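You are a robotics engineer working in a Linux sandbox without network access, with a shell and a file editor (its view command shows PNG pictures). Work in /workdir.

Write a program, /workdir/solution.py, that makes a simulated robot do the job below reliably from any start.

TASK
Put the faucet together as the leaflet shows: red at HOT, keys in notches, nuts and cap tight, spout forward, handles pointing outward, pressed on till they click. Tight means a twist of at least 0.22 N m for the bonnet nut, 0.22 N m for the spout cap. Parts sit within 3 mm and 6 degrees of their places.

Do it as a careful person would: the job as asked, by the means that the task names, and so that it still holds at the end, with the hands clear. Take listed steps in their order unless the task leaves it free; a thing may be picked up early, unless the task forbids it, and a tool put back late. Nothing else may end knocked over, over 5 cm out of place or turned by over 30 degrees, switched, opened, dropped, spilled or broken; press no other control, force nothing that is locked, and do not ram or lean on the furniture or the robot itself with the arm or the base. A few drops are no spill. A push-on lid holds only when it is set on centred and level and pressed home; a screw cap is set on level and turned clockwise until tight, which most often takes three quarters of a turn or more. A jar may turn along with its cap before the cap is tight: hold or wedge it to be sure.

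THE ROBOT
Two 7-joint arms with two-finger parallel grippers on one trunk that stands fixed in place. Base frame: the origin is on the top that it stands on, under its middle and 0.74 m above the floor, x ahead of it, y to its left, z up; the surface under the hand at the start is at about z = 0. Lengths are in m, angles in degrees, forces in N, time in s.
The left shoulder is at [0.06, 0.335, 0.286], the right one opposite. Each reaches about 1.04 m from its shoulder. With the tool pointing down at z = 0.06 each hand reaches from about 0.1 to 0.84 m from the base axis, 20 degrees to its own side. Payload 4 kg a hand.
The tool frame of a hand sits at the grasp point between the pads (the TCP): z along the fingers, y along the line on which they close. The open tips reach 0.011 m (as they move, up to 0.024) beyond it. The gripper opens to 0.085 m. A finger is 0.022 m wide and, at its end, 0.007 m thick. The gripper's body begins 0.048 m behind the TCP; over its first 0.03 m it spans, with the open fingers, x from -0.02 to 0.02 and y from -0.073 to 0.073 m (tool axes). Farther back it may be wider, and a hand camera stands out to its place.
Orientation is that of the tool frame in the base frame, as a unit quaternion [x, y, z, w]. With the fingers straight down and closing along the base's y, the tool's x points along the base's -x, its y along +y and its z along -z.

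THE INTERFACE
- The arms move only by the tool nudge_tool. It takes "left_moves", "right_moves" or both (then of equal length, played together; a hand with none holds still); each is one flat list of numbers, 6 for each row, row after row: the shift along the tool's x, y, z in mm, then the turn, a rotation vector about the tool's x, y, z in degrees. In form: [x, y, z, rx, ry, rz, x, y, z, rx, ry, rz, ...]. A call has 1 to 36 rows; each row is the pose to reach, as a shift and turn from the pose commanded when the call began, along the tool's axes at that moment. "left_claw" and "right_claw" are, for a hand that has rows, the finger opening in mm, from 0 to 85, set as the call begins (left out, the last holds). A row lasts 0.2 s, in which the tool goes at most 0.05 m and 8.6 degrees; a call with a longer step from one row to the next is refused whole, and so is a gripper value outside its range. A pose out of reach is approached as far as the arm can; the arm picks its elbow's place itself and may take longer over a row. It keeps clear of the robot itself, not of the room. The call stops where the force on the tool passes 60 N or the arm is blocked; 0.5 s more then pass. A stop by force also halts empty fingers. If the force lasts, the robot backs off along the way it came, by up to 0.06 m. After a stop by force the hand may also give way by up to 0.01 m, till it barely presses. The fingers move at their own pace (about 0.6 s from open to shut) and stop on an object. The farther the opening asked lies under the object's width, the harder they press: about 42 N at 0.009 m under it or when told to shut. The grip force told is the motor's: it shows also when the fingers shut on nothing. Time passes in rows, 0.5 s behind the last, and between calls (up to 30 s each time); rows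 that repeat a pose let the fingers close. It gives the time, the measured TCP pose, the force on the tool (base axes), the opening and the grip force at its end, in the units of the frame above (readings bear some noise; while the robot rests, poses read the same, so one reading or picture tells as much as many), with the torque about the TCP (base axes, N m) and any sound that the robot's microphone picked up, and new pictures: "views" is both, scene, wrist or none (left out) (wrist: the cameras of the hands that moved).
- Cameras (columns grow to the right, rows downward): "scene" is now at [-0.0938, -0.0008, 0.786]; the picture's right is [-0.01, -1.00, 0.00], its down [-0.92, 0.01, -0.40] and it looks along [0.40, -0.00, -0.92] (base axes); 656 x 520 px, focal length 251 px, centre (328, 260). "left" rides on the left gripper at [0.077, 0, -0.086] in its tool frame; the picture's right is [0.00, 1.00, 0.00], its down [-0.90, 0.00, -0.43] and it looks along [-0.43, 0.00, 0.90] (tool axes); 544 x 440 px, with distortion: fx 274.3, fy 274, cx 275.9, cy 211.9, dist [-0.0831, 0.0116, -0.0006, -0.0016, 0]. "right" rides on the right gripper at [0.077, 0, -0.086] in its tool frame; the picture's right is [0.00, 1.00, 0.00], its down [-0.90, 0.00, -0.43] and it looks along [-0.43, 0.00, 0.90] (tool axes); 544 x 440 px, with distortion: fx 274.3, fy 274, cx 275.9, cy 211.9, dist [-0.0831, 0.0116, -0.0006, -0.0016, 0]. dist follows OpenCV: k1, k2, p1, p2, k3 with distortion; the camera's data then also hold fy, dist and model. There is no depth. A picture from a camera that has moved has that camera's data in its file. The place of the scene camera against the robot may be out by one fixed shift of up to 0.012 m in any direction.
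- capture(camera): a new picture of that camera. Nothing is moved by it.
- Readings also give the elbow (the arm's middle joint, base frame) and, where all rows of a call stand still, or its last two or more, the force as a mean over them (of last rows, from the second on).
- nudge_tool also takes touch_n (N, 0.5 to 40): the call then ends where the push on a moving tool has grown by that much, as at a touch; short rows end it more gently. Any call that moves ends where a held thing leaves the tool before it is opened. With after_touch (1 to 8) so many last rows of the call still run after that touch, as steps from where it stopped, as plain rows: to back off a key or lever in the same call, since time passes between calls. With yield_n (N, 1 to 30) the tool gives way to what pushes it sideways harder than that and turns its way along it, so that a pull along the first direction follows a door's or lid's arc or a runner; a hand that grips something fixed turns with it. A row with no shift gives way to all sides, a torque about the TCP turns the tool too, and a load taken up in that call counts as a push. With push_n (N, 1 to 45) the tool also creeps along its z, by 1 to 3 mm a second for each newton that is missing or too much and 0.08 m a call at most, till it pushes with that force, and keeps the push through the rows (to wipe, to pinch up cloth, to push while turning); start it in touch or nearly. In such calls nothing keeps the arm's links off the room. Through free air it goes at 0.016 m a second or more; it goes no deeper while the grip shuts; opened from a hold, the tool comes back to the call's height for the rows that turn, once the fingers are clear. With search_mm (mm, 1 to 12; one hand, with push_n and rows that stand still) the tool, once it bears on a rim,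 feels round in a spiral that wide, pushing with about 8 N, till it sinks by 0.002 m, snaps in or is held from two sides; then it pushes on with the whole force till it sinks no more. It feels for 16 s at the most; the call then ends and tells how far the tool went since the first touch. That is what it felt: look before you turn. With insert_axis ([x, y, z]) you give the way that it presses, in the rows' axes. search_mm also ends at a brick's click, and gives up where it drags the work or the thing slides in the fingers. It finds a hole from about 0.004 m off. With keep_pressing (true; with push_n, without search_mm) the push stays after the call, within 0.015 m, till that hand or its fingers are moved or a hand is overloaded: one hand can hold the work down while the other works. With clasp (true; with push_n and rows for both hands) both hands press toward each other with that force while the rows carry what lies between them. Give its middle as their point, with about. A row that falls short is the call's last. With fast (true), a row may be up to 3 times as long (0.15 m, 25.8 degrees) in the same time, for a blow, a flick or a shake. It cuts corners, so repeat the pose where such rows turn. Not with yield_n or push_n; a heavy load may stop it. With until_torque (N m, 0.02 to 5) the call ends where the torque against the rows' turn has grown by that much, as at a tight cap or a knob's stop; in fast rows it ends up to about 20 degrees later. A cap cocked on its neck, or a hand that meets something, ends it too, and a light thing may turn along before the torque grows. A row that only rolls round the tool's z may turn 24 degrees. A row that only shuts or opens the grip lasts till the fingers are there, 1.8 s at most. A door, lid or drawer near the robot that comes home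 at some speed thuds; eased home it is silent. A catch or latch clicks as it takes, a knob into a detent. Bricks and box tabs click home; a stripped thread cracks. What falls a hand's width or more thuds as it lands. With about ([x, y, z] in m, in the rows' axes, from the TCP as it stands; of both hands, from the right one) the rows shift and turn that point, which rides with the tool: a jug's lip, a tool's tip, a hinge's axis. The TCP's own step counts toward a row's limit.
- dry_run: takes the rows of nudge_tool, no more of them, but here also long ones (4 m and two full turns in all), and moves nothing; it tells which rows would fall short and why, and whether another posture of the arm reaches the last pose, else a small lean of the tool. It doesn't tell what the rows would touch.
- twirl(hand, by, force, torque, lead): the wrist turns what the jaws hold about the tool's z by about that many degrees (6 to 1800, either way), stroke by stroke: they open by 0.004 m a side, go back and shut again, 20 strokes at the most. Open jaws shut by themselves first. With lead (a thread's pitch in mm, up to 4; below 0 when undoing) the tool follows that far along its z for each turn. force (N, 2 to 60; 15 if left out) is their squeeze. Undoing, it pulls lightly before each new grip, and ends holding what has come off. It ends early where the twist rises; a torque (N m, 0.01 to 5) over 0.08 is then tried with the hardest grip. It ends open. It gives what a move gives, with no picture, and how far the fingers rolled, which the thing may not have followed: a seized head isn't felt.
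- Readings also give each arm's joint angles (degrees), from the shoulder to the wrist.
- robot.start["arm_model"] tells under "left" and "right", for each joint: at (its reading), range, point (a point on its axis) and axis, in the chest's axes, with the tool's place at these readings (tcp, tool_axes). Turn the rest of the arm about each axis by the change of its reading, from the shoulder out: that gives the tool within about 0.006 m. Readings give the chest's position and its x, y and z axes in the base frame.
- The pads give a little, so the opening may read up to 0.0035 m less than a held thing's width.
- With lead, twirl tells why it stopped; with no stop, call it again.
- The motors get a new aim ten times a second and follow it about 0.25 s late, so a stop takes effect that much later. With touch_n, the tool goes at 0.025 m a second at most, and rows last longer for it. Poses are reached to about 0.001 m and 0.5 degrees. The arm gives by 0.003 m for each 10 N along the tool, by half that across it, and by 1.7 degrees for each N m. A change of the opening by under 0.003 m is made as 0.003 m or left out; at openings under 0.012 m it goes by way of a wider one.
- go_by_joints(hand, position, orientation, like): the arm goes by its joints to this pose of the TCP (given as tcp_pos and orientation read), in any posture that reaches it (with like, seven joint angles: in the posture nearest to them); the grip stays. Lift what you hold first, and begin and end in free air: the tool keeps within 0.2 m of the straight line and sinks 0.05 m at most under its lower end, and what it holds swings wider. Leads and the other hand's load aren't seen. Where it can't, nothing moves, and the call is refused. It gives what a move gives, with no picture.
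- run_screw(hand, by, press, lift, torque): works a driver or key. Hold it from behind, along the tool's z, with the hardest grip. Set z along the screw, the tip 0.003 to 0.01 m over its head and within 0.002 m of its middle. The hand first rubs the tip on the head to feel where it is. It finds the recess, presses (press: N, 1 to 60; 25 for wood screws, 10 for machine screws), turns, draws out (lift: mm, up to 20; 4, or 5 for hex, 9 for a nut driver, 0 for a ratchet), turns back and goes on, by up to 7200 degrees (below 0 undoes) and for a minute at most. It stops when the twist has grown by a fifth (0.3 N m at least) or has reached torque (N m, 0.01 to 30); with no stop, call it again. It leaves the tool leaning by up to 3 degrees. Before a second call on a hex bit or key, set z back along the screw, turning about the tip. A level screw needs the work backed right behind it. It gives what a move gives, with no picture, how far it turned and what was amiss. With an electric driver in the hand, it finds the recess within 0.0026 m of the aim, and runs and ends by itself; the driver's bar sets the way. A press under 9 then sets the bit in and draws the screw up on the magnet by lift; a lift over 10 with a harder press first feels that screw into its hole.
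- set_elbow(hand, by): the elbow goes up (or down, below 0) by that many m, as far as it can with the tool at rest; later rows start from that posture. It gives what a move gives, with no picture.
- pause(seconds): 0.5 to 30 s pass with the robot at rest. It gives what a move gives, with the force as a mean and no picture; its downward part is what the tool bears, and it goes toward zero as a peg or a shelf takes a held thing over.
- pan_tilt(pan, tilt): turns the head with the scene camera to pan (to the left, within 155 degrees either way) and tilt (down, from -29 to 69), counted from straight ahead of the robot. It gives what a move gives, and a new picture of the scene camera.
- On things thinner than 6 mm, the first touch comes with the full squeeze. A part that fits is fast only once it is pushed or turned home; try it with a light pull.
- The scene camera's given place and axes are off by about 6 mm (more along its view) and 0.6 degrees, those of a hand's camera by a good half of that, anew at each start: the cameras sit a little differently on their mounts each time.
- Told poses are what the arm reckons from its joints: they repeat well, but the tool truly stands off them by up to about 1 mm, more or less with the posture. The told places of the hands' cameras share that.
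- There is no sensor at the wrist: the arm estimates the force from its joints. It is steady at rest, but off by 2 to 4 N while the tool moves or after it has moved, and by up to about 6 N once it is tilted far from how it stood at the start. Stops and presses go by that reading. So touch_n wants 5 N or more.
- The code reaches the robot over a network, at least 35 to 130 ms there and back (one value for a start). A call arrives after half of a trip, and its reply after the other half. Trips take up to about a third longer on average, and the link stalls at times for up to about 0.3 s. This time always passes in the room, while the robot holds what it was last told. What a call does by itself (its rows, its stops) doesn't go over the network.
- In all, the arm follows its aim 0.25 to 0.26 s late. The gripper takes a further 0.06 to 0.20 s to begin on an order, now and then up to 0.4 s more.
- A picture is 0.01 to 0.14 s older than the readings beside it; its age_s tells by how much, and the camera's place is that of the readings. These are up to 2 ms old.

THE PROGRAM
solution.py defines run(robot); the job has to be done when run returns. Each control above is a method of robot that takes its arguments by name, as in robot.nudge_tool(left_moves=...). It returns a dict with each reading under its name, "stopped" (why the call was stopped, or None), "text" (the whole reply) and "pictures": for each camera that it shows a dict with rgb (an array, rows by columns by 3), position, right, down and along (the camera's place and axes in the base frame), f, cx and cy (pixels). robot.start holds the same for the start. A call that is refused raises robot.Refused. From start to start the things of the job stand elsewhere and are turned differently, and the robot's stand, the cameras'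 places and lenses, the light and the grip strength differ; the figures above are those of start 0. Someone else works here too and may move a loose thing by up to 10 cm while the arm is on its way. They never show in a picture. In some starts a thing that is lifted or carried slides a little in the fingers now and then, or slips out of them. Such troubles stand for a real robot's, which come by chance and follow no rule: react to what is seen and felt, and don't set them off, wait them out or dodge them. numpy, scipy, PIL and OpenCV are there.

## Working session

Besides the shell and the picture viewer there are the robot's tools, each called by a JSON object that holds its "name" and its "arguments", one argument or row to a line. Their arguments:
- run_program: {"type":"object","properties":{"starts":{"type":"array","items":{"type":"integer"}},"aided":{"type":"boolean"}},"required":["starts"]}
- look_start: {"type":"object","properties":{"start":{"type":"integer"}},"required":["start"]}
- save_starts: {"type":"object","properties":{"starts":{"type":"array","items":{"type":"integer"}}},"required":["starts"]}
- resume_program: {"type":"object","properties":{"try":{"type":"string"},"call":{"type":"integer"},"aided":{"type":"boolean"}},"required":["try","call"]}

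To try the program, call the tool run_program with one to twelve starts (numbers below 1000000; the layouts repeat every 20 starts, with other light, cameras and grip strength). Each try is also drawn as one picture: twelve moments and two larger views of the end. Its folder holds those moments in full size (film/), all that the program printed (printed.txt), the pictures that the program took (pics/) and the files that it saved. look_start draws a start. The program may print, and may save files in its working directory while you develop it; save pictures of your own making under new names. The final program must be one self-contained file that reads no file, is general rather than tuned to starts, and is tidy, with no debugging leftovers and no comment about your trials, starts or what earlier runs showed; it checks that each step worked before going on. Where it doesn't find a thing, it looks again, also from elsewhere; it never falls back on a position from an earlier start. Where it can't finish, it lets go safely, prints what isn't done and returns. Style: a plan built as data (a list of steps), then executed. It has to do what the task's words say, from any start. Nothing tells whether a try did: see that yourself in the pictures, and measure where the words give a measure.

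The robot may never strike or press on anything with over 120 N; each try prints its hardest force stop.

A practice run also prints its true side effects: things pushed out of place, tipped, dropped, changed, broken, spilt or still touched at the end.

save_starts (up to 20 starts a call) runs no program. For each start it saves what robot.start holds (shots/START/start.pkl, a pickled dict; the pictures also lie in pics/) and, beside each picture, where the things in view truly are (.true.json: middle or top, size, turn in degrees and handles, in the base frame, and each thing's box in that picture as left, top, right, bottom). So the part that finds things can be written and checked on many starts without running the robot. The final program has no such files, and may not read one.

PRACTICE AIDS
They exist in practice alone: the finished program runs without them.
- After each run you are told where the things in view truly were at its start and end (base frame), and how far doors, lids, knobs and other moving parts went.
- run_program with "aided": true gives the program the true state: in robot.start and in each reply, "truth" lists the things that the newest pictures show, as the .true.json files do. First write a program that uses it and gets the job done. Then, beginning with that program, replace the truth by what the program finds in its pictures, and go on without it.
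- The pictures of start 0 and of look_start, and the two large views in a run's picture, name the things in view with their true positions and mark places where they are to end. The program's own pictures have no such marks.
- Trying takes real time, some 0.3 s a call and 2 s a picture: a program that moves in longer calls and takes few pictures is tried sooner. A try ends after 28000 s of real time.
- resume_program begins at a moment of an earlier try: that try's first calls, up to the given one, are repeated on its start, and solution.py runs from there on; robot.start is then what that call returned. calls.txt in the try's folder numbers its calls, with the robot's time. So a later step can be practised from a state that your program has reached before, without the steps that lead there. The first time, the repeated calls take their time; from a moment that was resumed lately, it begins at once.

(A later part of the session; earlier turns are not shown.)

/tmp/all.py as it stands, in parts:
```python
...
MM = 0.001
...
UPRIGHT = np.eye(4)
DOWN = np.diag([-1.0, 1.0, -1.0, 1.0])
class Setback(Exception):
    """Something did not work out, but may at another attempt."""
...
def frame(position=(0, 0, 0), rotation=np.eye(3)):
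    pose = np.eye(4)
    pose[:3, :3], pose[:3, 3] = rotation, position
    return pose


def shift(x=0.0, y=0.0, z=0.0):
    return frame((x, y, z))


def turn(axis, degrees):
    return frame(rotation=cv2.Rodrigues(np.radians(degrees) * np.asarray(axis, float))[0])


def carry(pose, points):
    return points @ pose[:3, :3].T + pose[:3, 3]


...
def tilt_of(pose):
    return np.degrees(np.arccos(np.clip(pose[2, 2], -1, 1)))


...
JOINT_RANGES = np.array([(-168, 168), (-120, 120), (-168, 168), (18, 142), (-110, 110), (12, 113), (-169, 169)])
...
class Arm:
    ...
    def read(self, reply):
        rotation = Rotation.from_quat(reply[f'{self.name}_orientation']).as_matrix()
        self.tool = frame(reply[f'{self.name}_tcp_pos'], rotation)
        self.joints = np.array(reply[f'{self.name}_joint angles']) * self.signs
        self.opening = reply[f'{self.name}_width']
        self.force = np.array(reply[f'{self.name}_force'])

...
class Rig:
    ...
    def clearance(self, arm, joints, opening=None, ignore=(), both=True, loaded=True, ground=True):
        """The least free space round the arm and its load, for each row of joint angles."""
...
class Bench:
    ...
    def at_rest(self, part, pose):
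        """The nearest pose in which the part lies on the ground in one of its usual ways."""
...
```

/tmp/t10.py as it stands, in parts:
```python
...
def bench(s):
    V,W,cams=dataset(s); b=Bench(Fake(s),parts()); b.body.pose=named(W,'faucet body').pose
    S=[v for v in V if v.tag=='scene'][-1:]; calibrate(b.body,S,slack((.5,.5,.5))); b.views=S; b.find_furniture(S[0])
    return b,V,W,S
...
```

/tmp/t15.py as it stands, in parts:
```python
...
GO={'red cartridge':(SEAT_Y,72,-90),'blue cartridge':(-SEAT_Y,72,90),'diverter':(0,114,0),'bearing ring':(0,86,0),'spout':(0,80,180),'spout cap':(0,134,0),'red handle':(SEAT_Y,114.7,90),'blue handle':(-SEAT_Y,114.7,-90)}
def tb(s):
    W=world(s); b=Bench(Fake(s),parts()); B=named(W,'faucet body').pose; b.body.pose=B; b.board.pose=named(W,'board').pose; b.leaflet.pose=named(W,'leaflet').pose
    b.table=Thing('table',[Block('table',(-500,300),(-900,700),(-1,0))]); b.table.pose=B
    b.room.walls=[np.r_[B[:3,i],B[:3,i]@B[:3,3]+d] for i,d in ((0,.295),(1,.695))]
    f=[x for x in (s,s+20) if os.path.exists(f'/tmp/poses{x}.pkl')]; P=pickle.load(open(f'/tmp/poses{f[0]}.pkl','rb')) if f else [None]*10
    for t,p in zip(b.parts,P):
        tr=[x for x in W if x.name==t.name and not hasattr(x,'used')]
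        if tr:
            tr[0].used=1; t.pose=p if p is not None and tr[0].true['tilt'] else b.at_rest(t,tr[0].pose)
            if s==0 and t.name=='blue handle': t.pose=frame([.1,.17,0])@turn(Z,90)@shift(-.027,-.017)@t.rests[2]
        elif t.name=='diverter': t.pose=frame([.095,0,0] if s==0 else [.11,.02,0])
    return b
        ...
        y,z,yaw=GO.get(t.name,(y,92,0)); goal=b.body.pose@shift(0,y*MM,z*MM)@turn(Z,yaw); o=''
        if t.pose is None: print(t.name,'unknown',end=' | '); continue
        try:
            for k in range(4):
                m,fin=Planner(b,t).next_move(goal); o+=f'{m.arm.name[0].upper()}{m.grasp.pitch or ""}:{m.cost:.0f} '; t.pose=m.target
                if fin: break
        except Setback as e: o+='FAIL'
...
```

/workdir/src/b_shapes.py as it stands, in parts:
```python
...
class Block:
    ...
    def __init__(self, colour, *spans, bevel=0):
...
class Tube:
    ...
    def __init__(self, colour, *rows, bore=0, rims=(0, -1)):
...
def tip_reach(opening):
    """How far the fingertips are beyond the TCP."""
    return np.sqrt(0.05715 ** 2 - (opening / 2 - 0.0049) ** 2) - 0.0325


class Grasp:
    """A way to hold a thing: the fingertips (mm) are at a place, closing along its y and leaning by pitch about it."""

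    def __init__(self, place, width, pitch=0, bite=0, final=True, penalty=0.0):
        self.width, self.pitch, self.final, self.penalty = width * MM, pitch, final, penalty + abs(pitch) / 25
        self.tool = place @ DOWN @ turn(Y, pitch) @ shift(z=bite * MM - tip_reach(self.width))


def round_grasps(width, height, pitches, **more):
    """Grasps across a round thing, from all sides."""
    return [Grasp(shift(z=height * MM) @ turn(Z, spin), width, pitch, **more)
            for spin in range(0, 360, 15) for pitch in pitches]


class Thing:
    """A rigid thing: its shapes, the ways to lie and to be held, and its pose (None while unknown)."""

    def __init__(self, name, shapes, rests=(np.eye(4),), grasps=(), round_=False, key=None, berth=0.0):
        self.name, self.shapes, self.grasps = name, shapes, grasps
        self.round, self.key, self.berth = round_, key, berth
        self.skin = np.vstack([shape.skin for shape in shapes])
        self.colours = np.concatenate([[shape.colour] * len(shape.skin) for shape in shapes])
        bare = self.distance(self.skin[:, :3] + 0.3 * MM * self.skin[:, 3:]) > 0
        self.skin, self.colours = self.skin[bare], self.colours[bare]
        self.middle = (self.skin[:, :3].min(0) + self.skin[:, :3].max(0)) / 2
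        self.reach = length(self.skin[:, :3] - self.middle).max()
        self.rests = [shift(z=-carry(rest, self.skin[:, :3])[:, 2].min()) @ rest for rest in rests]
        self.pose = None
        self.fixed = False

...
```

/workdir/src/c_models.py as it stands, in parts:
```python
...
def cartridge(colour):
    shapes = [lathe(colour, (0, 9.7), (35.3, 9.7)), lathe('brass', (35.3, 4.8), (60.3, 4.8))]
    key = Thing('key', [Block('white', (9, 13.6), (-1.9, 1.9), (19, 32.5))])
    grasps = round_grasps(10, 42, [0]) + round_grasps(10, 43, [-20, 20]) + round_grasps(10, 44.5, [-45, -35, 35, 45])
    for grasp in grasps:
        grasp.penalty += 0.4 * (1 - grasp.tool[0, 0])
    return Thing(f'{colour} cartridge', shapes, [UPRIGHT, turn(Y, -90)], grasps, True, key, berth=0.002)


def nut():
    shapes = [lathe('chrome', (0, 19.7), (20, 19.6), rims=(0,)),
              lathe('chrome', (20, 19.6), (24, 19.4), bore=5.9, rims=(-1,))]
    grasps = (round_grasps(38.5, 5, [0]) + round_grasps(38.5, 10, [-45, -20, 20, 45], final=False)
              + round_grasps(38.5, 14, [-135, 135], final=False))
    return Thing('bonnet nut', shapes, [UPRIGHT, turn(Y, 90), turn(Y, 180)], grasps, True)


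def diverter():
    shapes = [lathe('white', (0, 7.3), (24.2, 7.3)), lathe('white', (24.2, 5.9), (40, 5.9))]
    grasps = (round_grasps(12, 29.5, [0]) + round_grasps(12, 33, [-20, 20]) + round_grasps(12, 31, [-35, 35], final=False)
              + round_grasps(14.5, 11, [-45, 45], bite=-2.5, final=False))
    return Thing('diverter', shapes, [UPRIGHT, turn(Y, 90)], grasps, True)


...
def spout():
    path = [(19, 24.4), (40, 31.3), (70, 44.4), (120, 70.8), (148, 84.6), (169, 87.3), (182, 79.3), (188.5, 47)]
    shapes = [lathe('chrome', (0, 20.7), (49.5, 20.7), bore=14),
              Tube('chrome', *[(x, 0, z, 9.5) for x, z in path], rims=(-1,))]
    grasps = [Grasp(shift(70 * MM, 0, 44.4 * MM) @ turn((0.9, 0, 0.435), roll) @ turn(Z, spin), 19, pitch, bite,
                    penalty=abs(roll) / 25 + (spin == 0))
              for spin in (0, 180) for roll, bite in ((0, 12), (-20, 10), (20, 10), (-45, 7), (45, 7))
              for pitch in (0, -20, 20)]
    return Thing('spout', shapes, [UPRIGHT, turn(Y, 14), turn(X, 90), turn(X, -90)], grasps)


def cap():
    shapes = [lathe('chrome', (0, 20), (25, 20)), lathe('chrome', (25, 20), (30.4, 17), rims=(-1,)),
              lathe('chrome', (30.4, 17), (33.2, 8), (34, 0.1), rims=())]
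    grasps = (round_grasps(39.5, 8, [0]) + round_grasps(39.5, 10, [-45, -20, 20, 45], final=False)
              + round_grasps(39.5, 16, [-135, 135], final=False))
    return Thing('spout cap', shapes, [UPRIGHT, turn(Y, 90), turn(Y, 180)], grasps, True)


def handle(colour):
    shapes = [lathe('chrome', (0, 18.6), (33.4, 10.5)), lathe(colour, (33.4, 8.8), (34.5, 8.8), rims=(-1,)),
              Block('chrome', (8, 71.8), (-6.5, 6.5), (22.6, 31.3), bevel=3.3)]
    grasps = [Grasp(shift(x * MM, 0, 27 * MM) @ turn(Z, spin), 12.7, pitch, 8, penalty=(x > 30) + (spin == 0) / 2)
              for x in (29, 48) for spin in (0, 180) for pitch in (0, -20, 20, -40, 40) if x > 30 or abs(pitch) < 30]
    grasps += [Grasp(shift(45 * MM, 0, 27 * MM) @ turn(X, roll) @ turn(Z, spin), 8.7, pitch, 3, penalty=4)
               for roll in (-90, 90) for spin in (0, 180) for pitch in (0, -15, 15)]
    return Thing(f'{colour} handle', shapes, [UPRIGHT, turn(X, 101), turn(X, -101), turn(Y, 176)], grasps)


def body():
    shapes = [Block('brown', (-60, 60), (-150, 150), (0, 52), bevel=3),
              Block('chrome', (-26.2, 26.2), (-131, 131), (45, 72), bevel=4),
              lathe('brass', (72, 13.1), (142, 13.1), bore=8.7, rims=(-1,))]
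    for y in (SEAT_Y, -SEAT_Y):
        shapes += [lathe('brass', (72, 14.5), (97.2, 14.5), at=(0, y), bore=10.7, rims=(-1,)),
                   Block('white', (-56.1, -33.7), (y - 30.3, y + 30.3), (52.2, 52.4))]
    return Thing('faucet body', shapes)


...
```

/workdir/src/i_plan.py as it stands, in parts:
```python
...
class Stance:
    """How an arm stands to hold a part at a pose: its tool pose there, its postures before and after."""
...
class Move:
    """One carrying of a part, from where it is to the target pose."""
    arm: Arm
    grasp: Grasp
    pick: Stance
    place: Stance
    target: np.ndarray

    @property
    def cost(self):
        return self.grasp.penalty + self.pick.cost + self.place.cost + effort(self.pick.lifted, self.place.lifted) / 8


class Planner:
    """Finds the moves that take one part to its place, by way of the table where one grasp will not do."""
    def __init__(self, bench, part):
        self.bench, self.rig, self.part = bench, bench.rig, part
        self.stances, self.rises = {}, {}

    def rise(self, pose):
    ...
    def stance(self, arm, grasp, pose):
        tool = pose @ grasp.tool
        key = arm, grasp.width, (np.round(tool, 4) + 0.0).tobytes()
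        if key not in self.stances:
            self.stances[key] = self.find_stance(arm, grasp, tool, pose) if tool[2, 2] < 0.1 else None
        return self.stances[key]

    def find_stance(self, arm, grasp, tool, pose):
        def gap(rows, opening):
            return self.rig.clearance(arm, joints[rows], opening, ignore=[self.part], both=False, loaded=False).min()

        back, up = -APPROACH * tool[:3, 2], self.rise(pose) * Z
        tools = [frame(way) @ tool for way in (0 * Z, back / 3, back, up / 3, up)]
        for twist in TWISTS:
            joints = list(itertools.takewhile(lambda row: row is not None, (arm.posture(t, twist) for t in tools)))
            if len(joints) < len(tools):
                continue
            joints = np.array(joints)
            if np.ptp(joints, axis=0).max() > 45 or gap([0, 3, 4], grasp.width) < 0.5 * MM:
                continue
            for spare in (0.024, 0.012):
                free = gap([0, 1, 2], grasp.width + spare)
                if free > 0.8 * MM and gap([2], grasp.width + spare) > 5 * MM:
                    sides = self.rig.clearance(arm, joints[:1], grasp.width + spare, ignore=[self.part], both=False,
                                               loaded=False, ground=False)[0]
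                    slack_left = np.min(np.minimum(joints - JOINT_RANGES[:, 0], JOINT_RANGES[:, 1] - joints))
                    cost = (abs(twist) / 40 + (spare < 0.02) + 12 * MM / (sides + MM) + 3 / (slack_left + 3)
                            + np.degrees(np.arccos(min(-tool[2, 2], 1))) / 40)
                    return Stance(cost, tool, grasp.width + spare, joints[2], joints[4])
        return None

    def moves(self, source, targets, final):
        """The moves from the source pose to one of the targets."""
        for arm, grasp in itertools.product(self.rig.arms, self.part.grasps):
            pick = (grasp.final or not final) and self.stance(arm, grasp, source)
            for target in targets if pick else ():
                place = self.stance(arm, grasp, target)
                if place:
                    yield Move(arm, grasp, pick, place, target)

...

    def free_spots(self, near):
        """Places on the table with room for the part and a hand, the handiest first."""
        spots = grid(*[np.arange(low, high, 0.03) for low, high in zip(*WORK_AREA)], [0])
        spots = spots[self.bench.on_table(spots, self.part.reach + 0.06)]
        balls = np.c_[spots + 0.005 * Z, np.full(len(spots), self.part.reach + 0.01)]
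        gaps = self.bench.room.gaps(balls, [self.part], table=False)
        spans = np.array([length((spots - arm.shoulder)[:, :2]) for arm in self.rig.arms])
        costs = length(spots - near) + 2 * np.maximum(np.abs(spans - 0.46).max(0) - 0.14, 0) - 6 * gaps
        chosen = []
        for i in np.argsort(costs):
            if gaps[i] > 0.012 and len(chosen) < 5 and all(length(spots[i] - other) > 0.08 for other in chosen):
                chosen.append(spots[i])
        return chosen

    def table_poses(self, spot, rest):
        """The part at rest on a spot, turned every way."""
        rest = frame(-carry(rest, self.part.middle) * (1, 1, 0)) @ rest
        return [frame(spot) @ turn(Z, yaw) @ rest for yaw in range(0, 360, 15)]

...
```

```bash
cd /workdir && python3 - <<'E'
p='src/b_shapes.py'; s=open(p).read()
s=s.replace("""    def __init__(self, place, width, pitch=0, bite=0, final=True, penalty=0.0):
        self.width, self.pitch, self.final, self.penalty = width * MM, pitch, final, penalty + abs(pitch) / 25
        self.tool = place @ DOWN @ turn(Y, pitch) @ shift(z=bite * MM - tip_reach(self.width))
""","""    def __init__(self, place, spin, width, pitch=0, bite=0, final=True, penalty=0.0):
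        self.spin, self.width, self.penalty = spin, width * MM, penalty + min(abs(pitch), 45) / 25
        self.tool = place @ turn(Z, spin) @ DOWN @ turn(Y, pitch) @ shift(z=bite * MM - tip_reach(self.width))
        self.final = final and self.tool[2, 2] < -0.85
""").replace('''"""A way to hold a thing: the fingertips (mm) are at a place, closing along its y and leaning by pitch about it."""''',
'''"""A way to hold a thing. The fingertips pass a place by bite (mm); the hand is spun about that place's z and
    pitched about the line on which it closes. Only a final grasp will do for fitting the thing."""''')
s=s.replace("Grasp(shift(z=height * MM) @ turn(Z, spin), width,","Grasp(shift(z=height * MM), spin, width,")
s=s.replace("""grasps=(), round_=False, key=None, berth=0.0):""","""grasps=(), round_=False, key=None, berth=0.0, set_downs=()):""")
s=s.replace("""        self.rests = [shift(z=-carry(rest, self.skin[:, :3])[:, 2].min()) @ rest for rest in rests]
""","""        self.rests, self.set_downs = ([shift(z=-carry(way, self.skin[:, :3])[:, 2].min()) @ way for way in ways]
                                      for ways in (rests, set_downs or rests[:2]))
""")
open(p,'w').write(s)
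p='src/c_models.py'; s=open(p).read()
s=s.replace("""    grasps = round_grasps(10, 42, [0]) + round_grasps(10, 43, [-20, 20]) + round_grasps(10, 44.5, [-45, -35, 35, 45])
""","""    grasps = (round_grasps(10, 42, [0]) + round_grasps(10, 43, [-20, 20]) + round_grasps(10, 44.5, [-45, -35, 35, 45])
              + round_grasps(19.5, 8, [-90, -70, 70, 90], bite=4))
""")
s=s.replace("round_grasps(38.5, 14, [-135, 135], final=False)","round_grasps(38.5, 14, [-135, 135]) + round_grasps(38.5, 12, [-90, 90], bite=6)")
s=s.replace("round_grasps(39.5, 16, [-135, 135], final=False)","round_grasps(39.5, 16, [-135, 135]) + round_grasps(39.5, 13, [-90, 90], bite=6)")
s=s.replace("round_grasps(12, 31, [-35, 35], final=False)","round_grasps(12, 31, [-35, 35])").replace("round_grasps(14.5, 11, [-45, 45], bite=-2.5, final=False)","round_grasps(14.5, 11, [-45, 45], bite=-2.5) + round_grasps(14.5, 12, [-90, 90], bite=4)")
a=s.index("    grasps = [Grasp(shift(70"); b=s.index("def cap(")
s=s[:a]+'''    grasps = [Grasp(shift(70 * MM, 0, 44.4 * MM) @ turn((0.9, 0, 0.435), roll), spin, 19, pitch, 12 - abs(roll) / 15,
                    penalty=abs(roll) / 25 + (spin == 0))
              for spin in (0, 180) for roll in (0, -20, 20, -45, 45, -90, 90) for pitch in (0, -20, 20)]
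    rests = [UPRIGHT, turn(Y, 14), turn(X, 90), turn(X, -90)]
    return Thing('spout', shapes, rests, grasps, set_downs=rests[1:])


'''+s[b:]
a=s.index("    grasps = [Grasp(shift(x * MM"); b=s.index("def body(")
s=s[:a]+'''    grasps = [Grasp(shift(x * MM, 0, 27 * MM), spin, 12.7, pitch, 8, penalty=(x - 29) / 20 + (spin == 0) / 2)
              for x, lean in ((29, 20), (45, 40), (60, 40)) for spin in (0, 180) for pitch in range(-lean, 41, 20)]
    grasps += [Grasp(shift(x * MM, 0, 27 * MM) @ turn(X, roll), spin, width, pitch, 4) for x in (35, 55)
               for roll, width in ((-90, 8.7), (90, 8.7), (180, 12.7)) for spin in (0, 180) for pitch in (0, -20, 20)]
    rests = [UPRIGHT, turn(X, 101), turn(X, -101), turn(Y, 176)]
    tipping = [UPRIGHT] + [turn(X, side * roll) for roll in (28, 101, 130) for side in (1, -1)]
    return Thing(f'{colour} handle', shapes, rests, grasps, set_downs=tipping)


'''+s[b:]
open(p,'w').write(s)
p='src/i_plan.py'; s=open(p).read()
s=s.replace("        self.stances, self.rises = {}, {}\n","        self.stances, self.rises, self.least_gap = {}, {}, 0.8 * MM\n")
s=s.replace("if tool[2, 2] < 0.1 else","if tool[2, 2] < -0.35 else")
a=s.index("            if np.ptp(joints"); b=s.index("    def moves(")
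s=s[:a]+'''            if np.ptp(joints, axis=0).max() > 45 or gap([0, 3, 4], grasp.width) < self.least_gap:
                continue
            for spare in (0.024, 0.014, 0.008):
                opening = grasp.width + spare
                if gap([0, 1], opening) > self.least_gap and gap([2], opening) > 5 * MM:
                    to_limits = np.min(np.minimum(joints - JOINT_RANGES[:, 0], JOINT_RANGES[:, 1] - joints))
                    cost = (12 * MM / max(gap([0], opening, ground=False) + MM, MM) + 0.024 / spare + abs(twist) / 40
                            + 3 / (to_limits + 3) + np.degrees(np.arccos(min(-tool[2, 2], 1))) / 40)
                    return Stance(cost, tool, opening, joints[2], joints[4])
        return None

'''+s[b:]
s=s.replace("""        def gap(rows, opening):
            return self.rig.clearance(arm, joints[rows], opening, ignore=[self.part], both=False, loaded=False).min()
""","""        def gap(rows, opening, ground=True):
            return self.rig.clearance(arm, joints[rows], opening, [self.part], False, False, ground).min()
""")
a=s.index("    def moves("); b=s.index("    def free_spots(")
s=s[:a]+'''    def moves(self, source, targets, final=False):
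        """The moves from the source pose to one of the targets, the best first."""
        found = []
        for arm, grasp in itertools.product(self.rig.arms, self.part.grasps):
            pick = (grasp.final or not final) and self.stance(arm, grasp, source)
            for target in targets if pick else ():
                lying = self.part.round and abs(target[2, 2]) < 0.5
                for pose in [target @ turn(Z, half - grasp.spin) for half in (0, 180)] if lying else [target]:
                    place = self.stance(arm, grasp, pose)
                    found += [Move(arm, grasp, pick, place, pose, final)] if place else []
        return sorted(found, key=lambda move: move.cost)

'''+s[b:]
s=s.replace("    target: np.ndarray\n","    target: np.ndarray\n    final: bool\n")
a=s.index("    def table_poses(")
s=s[:a]+'''    def table_poses(self, spot, way):
        """The part set down on a spot in one way, turned in all directions."""
        way = frame(-carry(way, self.part.middle) * (1, 1, 0)) @ way
        return [frame(spot) @ turn(Z, yaw) @ way for yaw in range(0, 360, 30)]

    def first_move(self, source, goal, spots, stops, ways):
        """The first move toward the goal with so many stops on the spots, each more upright than the last; or None."""
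        if not stops:
            spins = range(0, 360, 15) if self.part.round and self.part.key is None else [0]
            return next(iter(self.moves(source, [goal @ turn(Z, spin) for spin in spins], True)), None)
        for spot, way in itertools.product(spots, ways):
            better = [other for other in ways if tilt_of(other) < tilt_of(way) - 20]
            if (stops > 1) != (tilt_of(way) > 45):
                continue
            tried = set()
            for move in self.moves(source, self.table_poses(spot, way)):
                settled = self.bench.at_rest(self.part, move.target)
                key = np.round(settled[:3, 2 if self.part.round and stops > 1 else 0], 1).tobytes()
                if key not in tried and self.first_move(settled, goal, [spot], stops - 1, better):
                    return move
                tried.add(key)
        return None

    def next_move(self, goal):
        spots = self.free_spots((self.part.centre + goal[:3, 3]) / 2 * (1, 1, 0))
        for self.least_gap, stops in ((0.8 * MM, range(3)), (-1.5 * MM, range(4))):
            self.stances = {}
            for count in stops:
                move = self.first_move(self.part.pose, goal, spots, count, self.part.set_downs)
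                if move:
                    return move
        return None
'''
open(p,'w').write(s)
p='/tmp/t15.py'; s=open(p).read()
s=s.replace("""m,fin=Planner(b,t).next_move(goal); o+=f'{m.arm.name[0].upper()}{m.grasp.pitch or ""}:{m.cost:.0f} '; t.pose=m.target
                if fin: break""","""m=Planner(b,t).next_move(goal)
                if not m: raise Setback()
                o+=f'{m.arm.name[0].upper()}{m.cost:.0f}'+(' ' if m.final else f'>{tilt_of(m.target):.0f} '); t.pose=b.at_rest(t,m.target)
                if m.final: break""").replace("        if t.pose is None: print","        if len(ONLY) and (s,t.name[:5]) not in ONLY and t.name!='diverter': t.pose=goal; continue\n        if t.pose is None: print")
s=s.replace("def tb(s)","ONLY=[(0,'blue '),(1,'spout'),(1,'blue '),(3,'blue '),(9,'red c'),(4,'blue '),(16,'red c')]\ndef tb(s)")
open(p,'w').write(s)
E
(python3 /tmp/t15.py 0 1 2 4 5 6  > /tmp/o1 2>&1 & python3 /tmp/t15.py 3 9 12 13 14 16 >/tmp/o2 2>&1; wait; cat /tmp/o1 /tmp/o2 )
```

```text
0 blu R3 | div R6 | blu R5>28 L5 | 3
1 blu R4 | div R4 | spo FAIL| spo R3 | blu R10 | 3
2 div R4 | 1
4 blu R4 | div L4 | blu R4 | 2
5 div R4 | 1
6 div L5 | 1
3 blu R6>90 L5>90 R8>0 R3 | div R4 | blu R4 | 16
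9 red L5>90 L8>0 L3 | div L4 | 9
12 div R5 | 1
13 div L4 | 0
14 div L4 | 1
16 red L5 | div L4 | 1
```

```bash
cd /workdir && wc -l src/*.py dev/*.py && cat src/a_head.py src/b_shapes.py
```

```text
  102 src/a_head.py
  171 src/b_shapes.py
   97 src/c_models.py
  145 src/d_view.py
  189 src/e_match.py
  117 src/f_arm.py
  182 src/g_rig.py
  216 src/h_bench.py
  136 src/i_plan.py
   43 dev/ba1.py
   36 dev/base.py
    4 dev/build.py
   41 dev/collect.py
   39 dev/dims.py
   55 dev/geo.py
   53 dev/lib.py
   16 dev/mont.py
   67 dev/proto.py
 1709 total
"""Puts the faucet together as its leaflet shows.

Every thing has a small geometric model. The models are matched to camera pictures to find the things,
and serve as obstacles when grasps and arm paths are planned. PLAN, at the end, lists the steps.

Poses are 4x4 matrices in the base frame, lengths are in metres and angles in degrees; only the
models are written in millimetres.
"""
import itertools
from dataclasses import dataclass
from functools import cached_property

import cv2
import numpy as np
from scipy.interpolate import PchipInterpolator
from scipy.linalg import block_diag
from scipy.spatial.transform import Rotation

MM = 0.001
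X, Y, Z = np.eye(3)
UPRIGHT = np.eye(4)
DOWN = np.diag([-1.0, 1.0, -1.0, 1.0])


class Setback(Exception):
    """Something did not work out, but may at another attempt."""


# ---------------------------------------------------------------- poses

def frame(position=(0, 0, 0), rotation=np.eye(3)):
    pose = np.eye(4)
    pose[:3, :3], pose[:3, 3] = rotation, position
    return pose


def shift(x=0.0, y=0.0, z=0.0):
    return frame((x, y, z))


def turn(axis, degrees):
    return frame(rotation=cv2.Rodrigues(np.radians(degrees) * np.asarray(axis, float))[0])


def carry(pose, points):
    return points @ pose[:3, :3].T + pose[:3, 3]


def carry_back(pose, points):
    return (points - pose[:3, 3]) @ pose[:3, :3]


def invert(pose):
    return np.linalg.inv(pose)


def displaced(pose, change, pivot=np.zeros(3)):
    """The pose after a shift and a turn (rotation vector, radians) in base axes, about a point of its own."""
    rotation = cv2.Rodrigues(np.array(change[3:], float))[0] @ pose[:3, :3]
    return frame(carry(pose, pivot) + change[:3] - rotation @ pivot, rotation)


def difference(pose, origin, pivot=np.zeros(3)):
    """The change that displaces origin to pose."""
    turned = Rotation.from_matrix(pose[:3, :3] @ origin[:3, :3].T)
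    return np.r_[carry(pose, pivot) - carry(origin, pivot), turned.as_rotvec()]


def apart(one, other):
    """Distance and angle between two poses."""
    change = difference(one, other)
    return length(change[:3]), np.degrees(length(change[3:]))


def length(vectors):
    return np.sqrt(np.einsum('...i,...i', vectors, vectors))


def unit(vectors):
    return vectors / np.maximum(length(vectors), 1e-12)[..., None]


def tilt_of(pose):
    return np.degrees(np.arccos(np.clip(pose[2, 2], -1, 1)))


def yaw_of(pose):
    return np.degrees(np.arctan2(pose[1, 0] - pose[0, 1], pose[0, 0] + pose[1, 1]))


def wrapped(degrees):
    return (degrees + 180) % 360 - 180


def grid(*axes):
    return np.stack(np.meshgrid(*axes, indexing='ij'), -1).reshape(-1, len(axes)).astype(float)


def thinned(rows, count):
    """At most count of the rows, spread over all of them."""
    return rows if len(rows) <= count else rows[np.linspace(0, len(rows) - 1, count).astype(int)]


# ---------------------------------------------------------------- shapes
# A shape has sharp edges (rows of point and tangent) and a skin (rows of point and normal).

def outside(*gaps):
    """Signed distance to a solid, from the signed distances to its bounding faces."""
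    worst = np.maximum.reduce(gaps)
    return np.where(worst > 0, np.sqrt(sum(np.maximum(gap, 0) ** 2 for gap in gaps)), worst)


class Block:
    """A box, given by its spans along x, y and z; its edges are rounded by bevel."""

    def __init__(self, colour, *spans, bevel=0):
        self.colour, self.bevel = colour, bevel * MM
        low, high = np.array(spans, float).T * MM
        self.centre, self.half = (low + high) / 2, (high - low) / 2
        pitch = max(1.2 * MM, self.half.max() / 14)
        ticks = [(np.arange(n) + 0.5) / n * 2 - 1 for n in np.ceil(2 * self.half / pitch).astype(int)]
        edges, skin = [], []
        for i, axis in enumerate(np.eye(3)):
            rows = grid(*[ticks[k] if k == i else [-1, 1] for k in range(3)])
            edges.append(np.c_[self.centre + rows * self.half, np.tile(axis, (len(rows), 1))])
            rows = grid(*[[-1, 1] if k == i else ticks[k] for k in range(3)])
            skin.append(np.c_[self.centre + rows * self.half, rows * axis])
        self.edges, self.skin = np.vstack(edges), np.vstack(skin)

    def distance(self, points):
        return outside(*(np.abs(points - self.centre) - self.half + self.bevel).T) - self.bevel

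    def covers(self, points, margin=0.0):
        """Which points are over or under it."""
        return np.all(np.abs(points - self.centre)[:, :2] < self.half[:2] - margin, 1)

    def contour(self, eye):
        """All edges of a sharp box; of a rounded one, those that turn away from the eye."""
        if not self.bevel:
            return self.edges
        points, tangents = np.hsplit(self.edges, 2)
        outward = np.sign(points - self.centre) * (1 - tangents)
        normals = unit(np.cross(tangents, eye - points))
        normals *= np.sign(np.einsum('ij,ij->i', normals, outward))[:, None]
        return np.c_[points + self.bevel * (normals - outward), tangents][np.all(normals * outward >= 0, 1)]


class Tube:
    """A round shape, swept smoothly through rows of (x, y, z, radius) that share one y."""

    def __init__(self, colour, *rows, bore=0, rims=(0, -1)):
        self.colour, self.bore, self.rows = colour, bore * MM, np.array(rows, float) * MM
        arc = np.r_[0, np.cumsum(length(np.diff(self.rows, axis=0)))]
        pitch = max(1.5 * MM, arc[-1] / 70)
        fine = PchipInterpolator(arc, self.rows)(np.linspace(0, arc[-1], max(3, int(arc[-1] / pitch))))
        centres, radii = fine[:, None, :3], fine[:, None, 3:]
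        ahead = unit(np.gradient(centres, axis=0))
        angles = np.linspace(0, 2 * np.pi, 36, endpoint=False)[:, None]
        spokes = np.cos(angles) * np.cross(Y, ahead) + np.sin(angles) * Y
        around = np.cross(ahead, spokes)
        surface = centres + radii * spokes
        self.mesh = np.concatenate([surface, unit(np.cross(around, np.gradient(surface, axis=0)))], -1)
        edges, skin = [np.empty((0, 6))], [self.mesh[:, ::2].reshape(-1, 6)] * int(arc[-1] > 2 * MM)
        for end in rims:
            outer, normal = radii[end].item(), np.tile(ahead[end] * (-1 if end == 0 else 1), (len(angles), 1))
            edges += [np.c_[centres[end] + r * spokes[end], around[end]] for r in (outer, self.bore) if r]
            skin += [np.c_[centres[end] + r * spokes[end], normal] for r in np.linspace(self.bore, outer, 5)[1:-1]]
        self.edges, self.skin = np.vstack(edges), np.vstack(skin)

    def distance(self, points):
        nearest = np.inf
        for start, end in zip(self.rows, self.rows[1:]):
            span, offsets = length((end - start)[:3]), points - start[:3]
            along = offsets @ (end - start)[:3] / span
            radial = np.sqrt(np.maximum(np.einsum('ij,ij->i', offsets, offsets) - along ** 2, 0))
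            side = radial - start[3] - (end - start)[3] * np.clip(along / span, 0, 1)
            if self.bore:
                side = np.maximum(side, self.bore - radial)
            nearest = np.minimum(nearest, outside(side, np.abs(along - span / 2) - span / 2))
        return nearest

    def contour(self, eye):
        """The rims, and the places where the surface turns away from the eye."""
        facing = np.einsum('ijk,ijk->ij', unit(eye - self.mesh[..., :3]), self.mesh[..., 3:])
        found = []
        for here, there, f0, f1 in ((self.mesh[:-1], self.mesh[1:], facing[:-1], facing[1:]),
                                    (self.mesh, np.roll(self.mesh, 1, 1), facing, np.roll(facing, 1, 1))):
            flips = f0 * f1 < 0
            found.append(here[flips] + (there - here)[flips] * (f0[flips] / (f0 - f1)[flips])[:, None])
        points, normals = np.hsplit(np.vstack(found), 2)
        return np.vstack([self.edges, np.c_[points, unit(np.cross(normals, eye - points))]])


def lathe(colour, *profile, at=(0, 0), **more):
    """An upright Tube through rows of (z, radius)."""
    return Tube(colour, *[(*at, z, radius) for z, radius in profile], **more)


def tip_reach(opening):
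    """How far the fingertips are beyond the TCP."""
    return np.sqrt(0.05715 ** 2 - (opening / 2 - 0.0049) ** 2) - 0.0325


class Grasp:
    """A way to hold a thing. The fingertips pass a place by bite (mm); the hand is spun about that place's z and
    pitched about the line on which it closes. Only a final grasp will do for fitting the thing."""

    def __init__(self, place, spin, width, pitch=0, bite=0, final=True, penalty=0.0):
        self.spin, self.width, self.penalty = spin, width * MM, penalty + min(abs(pitch), 45) / 25
        self.tool = place @ turn(Z, spin) @ DOWN @ turn(Y, pitch) @ shift(z=bite * MM - tip_reach(self.width))
        self.final = final and self.tool[2, 2] < -0.85


def round_grasps(width, height, pitches, **more):
    """Grasps across a round thing, from all sides."""
    return [Grasp(shift(z=height * MM), spin, width, pitch, **more)
            for spin in range(0, 360, 15) for pitch in pitches]


class Thing:
    """A rigid thing: its shapes, the ways to lie and to be held, and its pose (None while unknown)."""

    def __init__(self, name, shapes, rests=(np.eye(4),), grasps=(), round_=False, key=None, berth=0.0, set_downs=()):
        self.name, self.shapes, self.grasps = name, shapes, grasps
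        self.round, self.key, self.berth = round_, key, berth
        self.skin = np.vstack([shape.skin for shape in shapes])
        self.colours = np.concatenate([[shape.colour] * len(shape.skin) for shape in shapes])
        bare = self.distance(self.skin[:, :3] + 0.3 * MM * self.skin[:, 3:]) > 0
        self.skin, self.colours = self.skin[bare], self.colours[bare]
        self.middle = (self.skin[:, :3].min(0) + self.skin[:, :3].max(0)) / 2
        self.reach = length(self.skin[:, :3] - self.middle).max()
        self.rests, self.set_downs = ([shift(z=-carry(way, self.skin[:, :3])[:, 2].min()) @ way for way in ways]
                                      for ways in (rests, set_downs or rests[:2]))
        self.pose = None
        self.fixed = False

    @property
    def centre(self):
        return carry(self.pose, self.middle)

    def distance(self, points):
        """Signed distances of points that are given in the thing's own frame."""
        return np.minimum.reduce([shape.distance(points) for shape in self.shapes])

    def hides(self, points, eye):
        """Which points it hides from the eye, all in its own frame."""
        rays = unit(eye - points)
        closest = np.einsum('ij,ij->i', self.middle - points, rays)
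        miss = length(points + rays * closest[:, None] - self.middle)
        chord = np.sqrt(np.maximum(self.reach ** 2 - miss ** 2, 0))
        gone, last = np.maximum(closest - chord, MM), np.minimum(closest + chord, length(eye - points))
        hidden, active = np.zeros(len(points), bool), np.flatnonzero(gone < last)
        for stride in np.geomspace(MM, 10 * MM, 14):
            gaps = self.distance(points[active] + rays[active] * gone[active, None])
            hidden[active] = gaps < -0.3 * MM
            gone[active] += np.maximum(gaps + 0.5 * MM, stride)
            active = active[~hidden[active] & (gone[active] < last[active])]
        return hidden

    def seen_from(self, eye, pose, count=200):
        """The edges (point, tangent), the coloured spots and their colours that show from the eye."""
        eye = carry_back(pose, eye)
        edges = thinned(np.vstack([shape.contour(eye) for shape in self.shapes]), 2 * count)
        rays, normals = unit(eye - self.skin[:, :3]), self.skin[:, 3:]
        facing = np.einsum('ij,ij->i', rays, normals)
        mirrors_ceiling = (2 * facing[:, None] * normals - rays) @ pose[2, :3] > 0.55
        spots = np.flatnonzero((facing > 0.4) & ((self.colours != 'chrome') | mirrors_ceiling))
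        spots = thinned(spots, count)
        shows = ~self.hides(np.vstack([edges[:, :3], self.skin[spots, :3]]), eye)
        edges, spots = edges[shows[:len(edges)]], spots[shows[len(edges):]]
        return (np.c_[carry(pose, edges[:, :3]), edges[:, 3:] @ pose[:3, :3].T],
                carry(pose, self.skin[spots, :3]), self.colours[spots])
```

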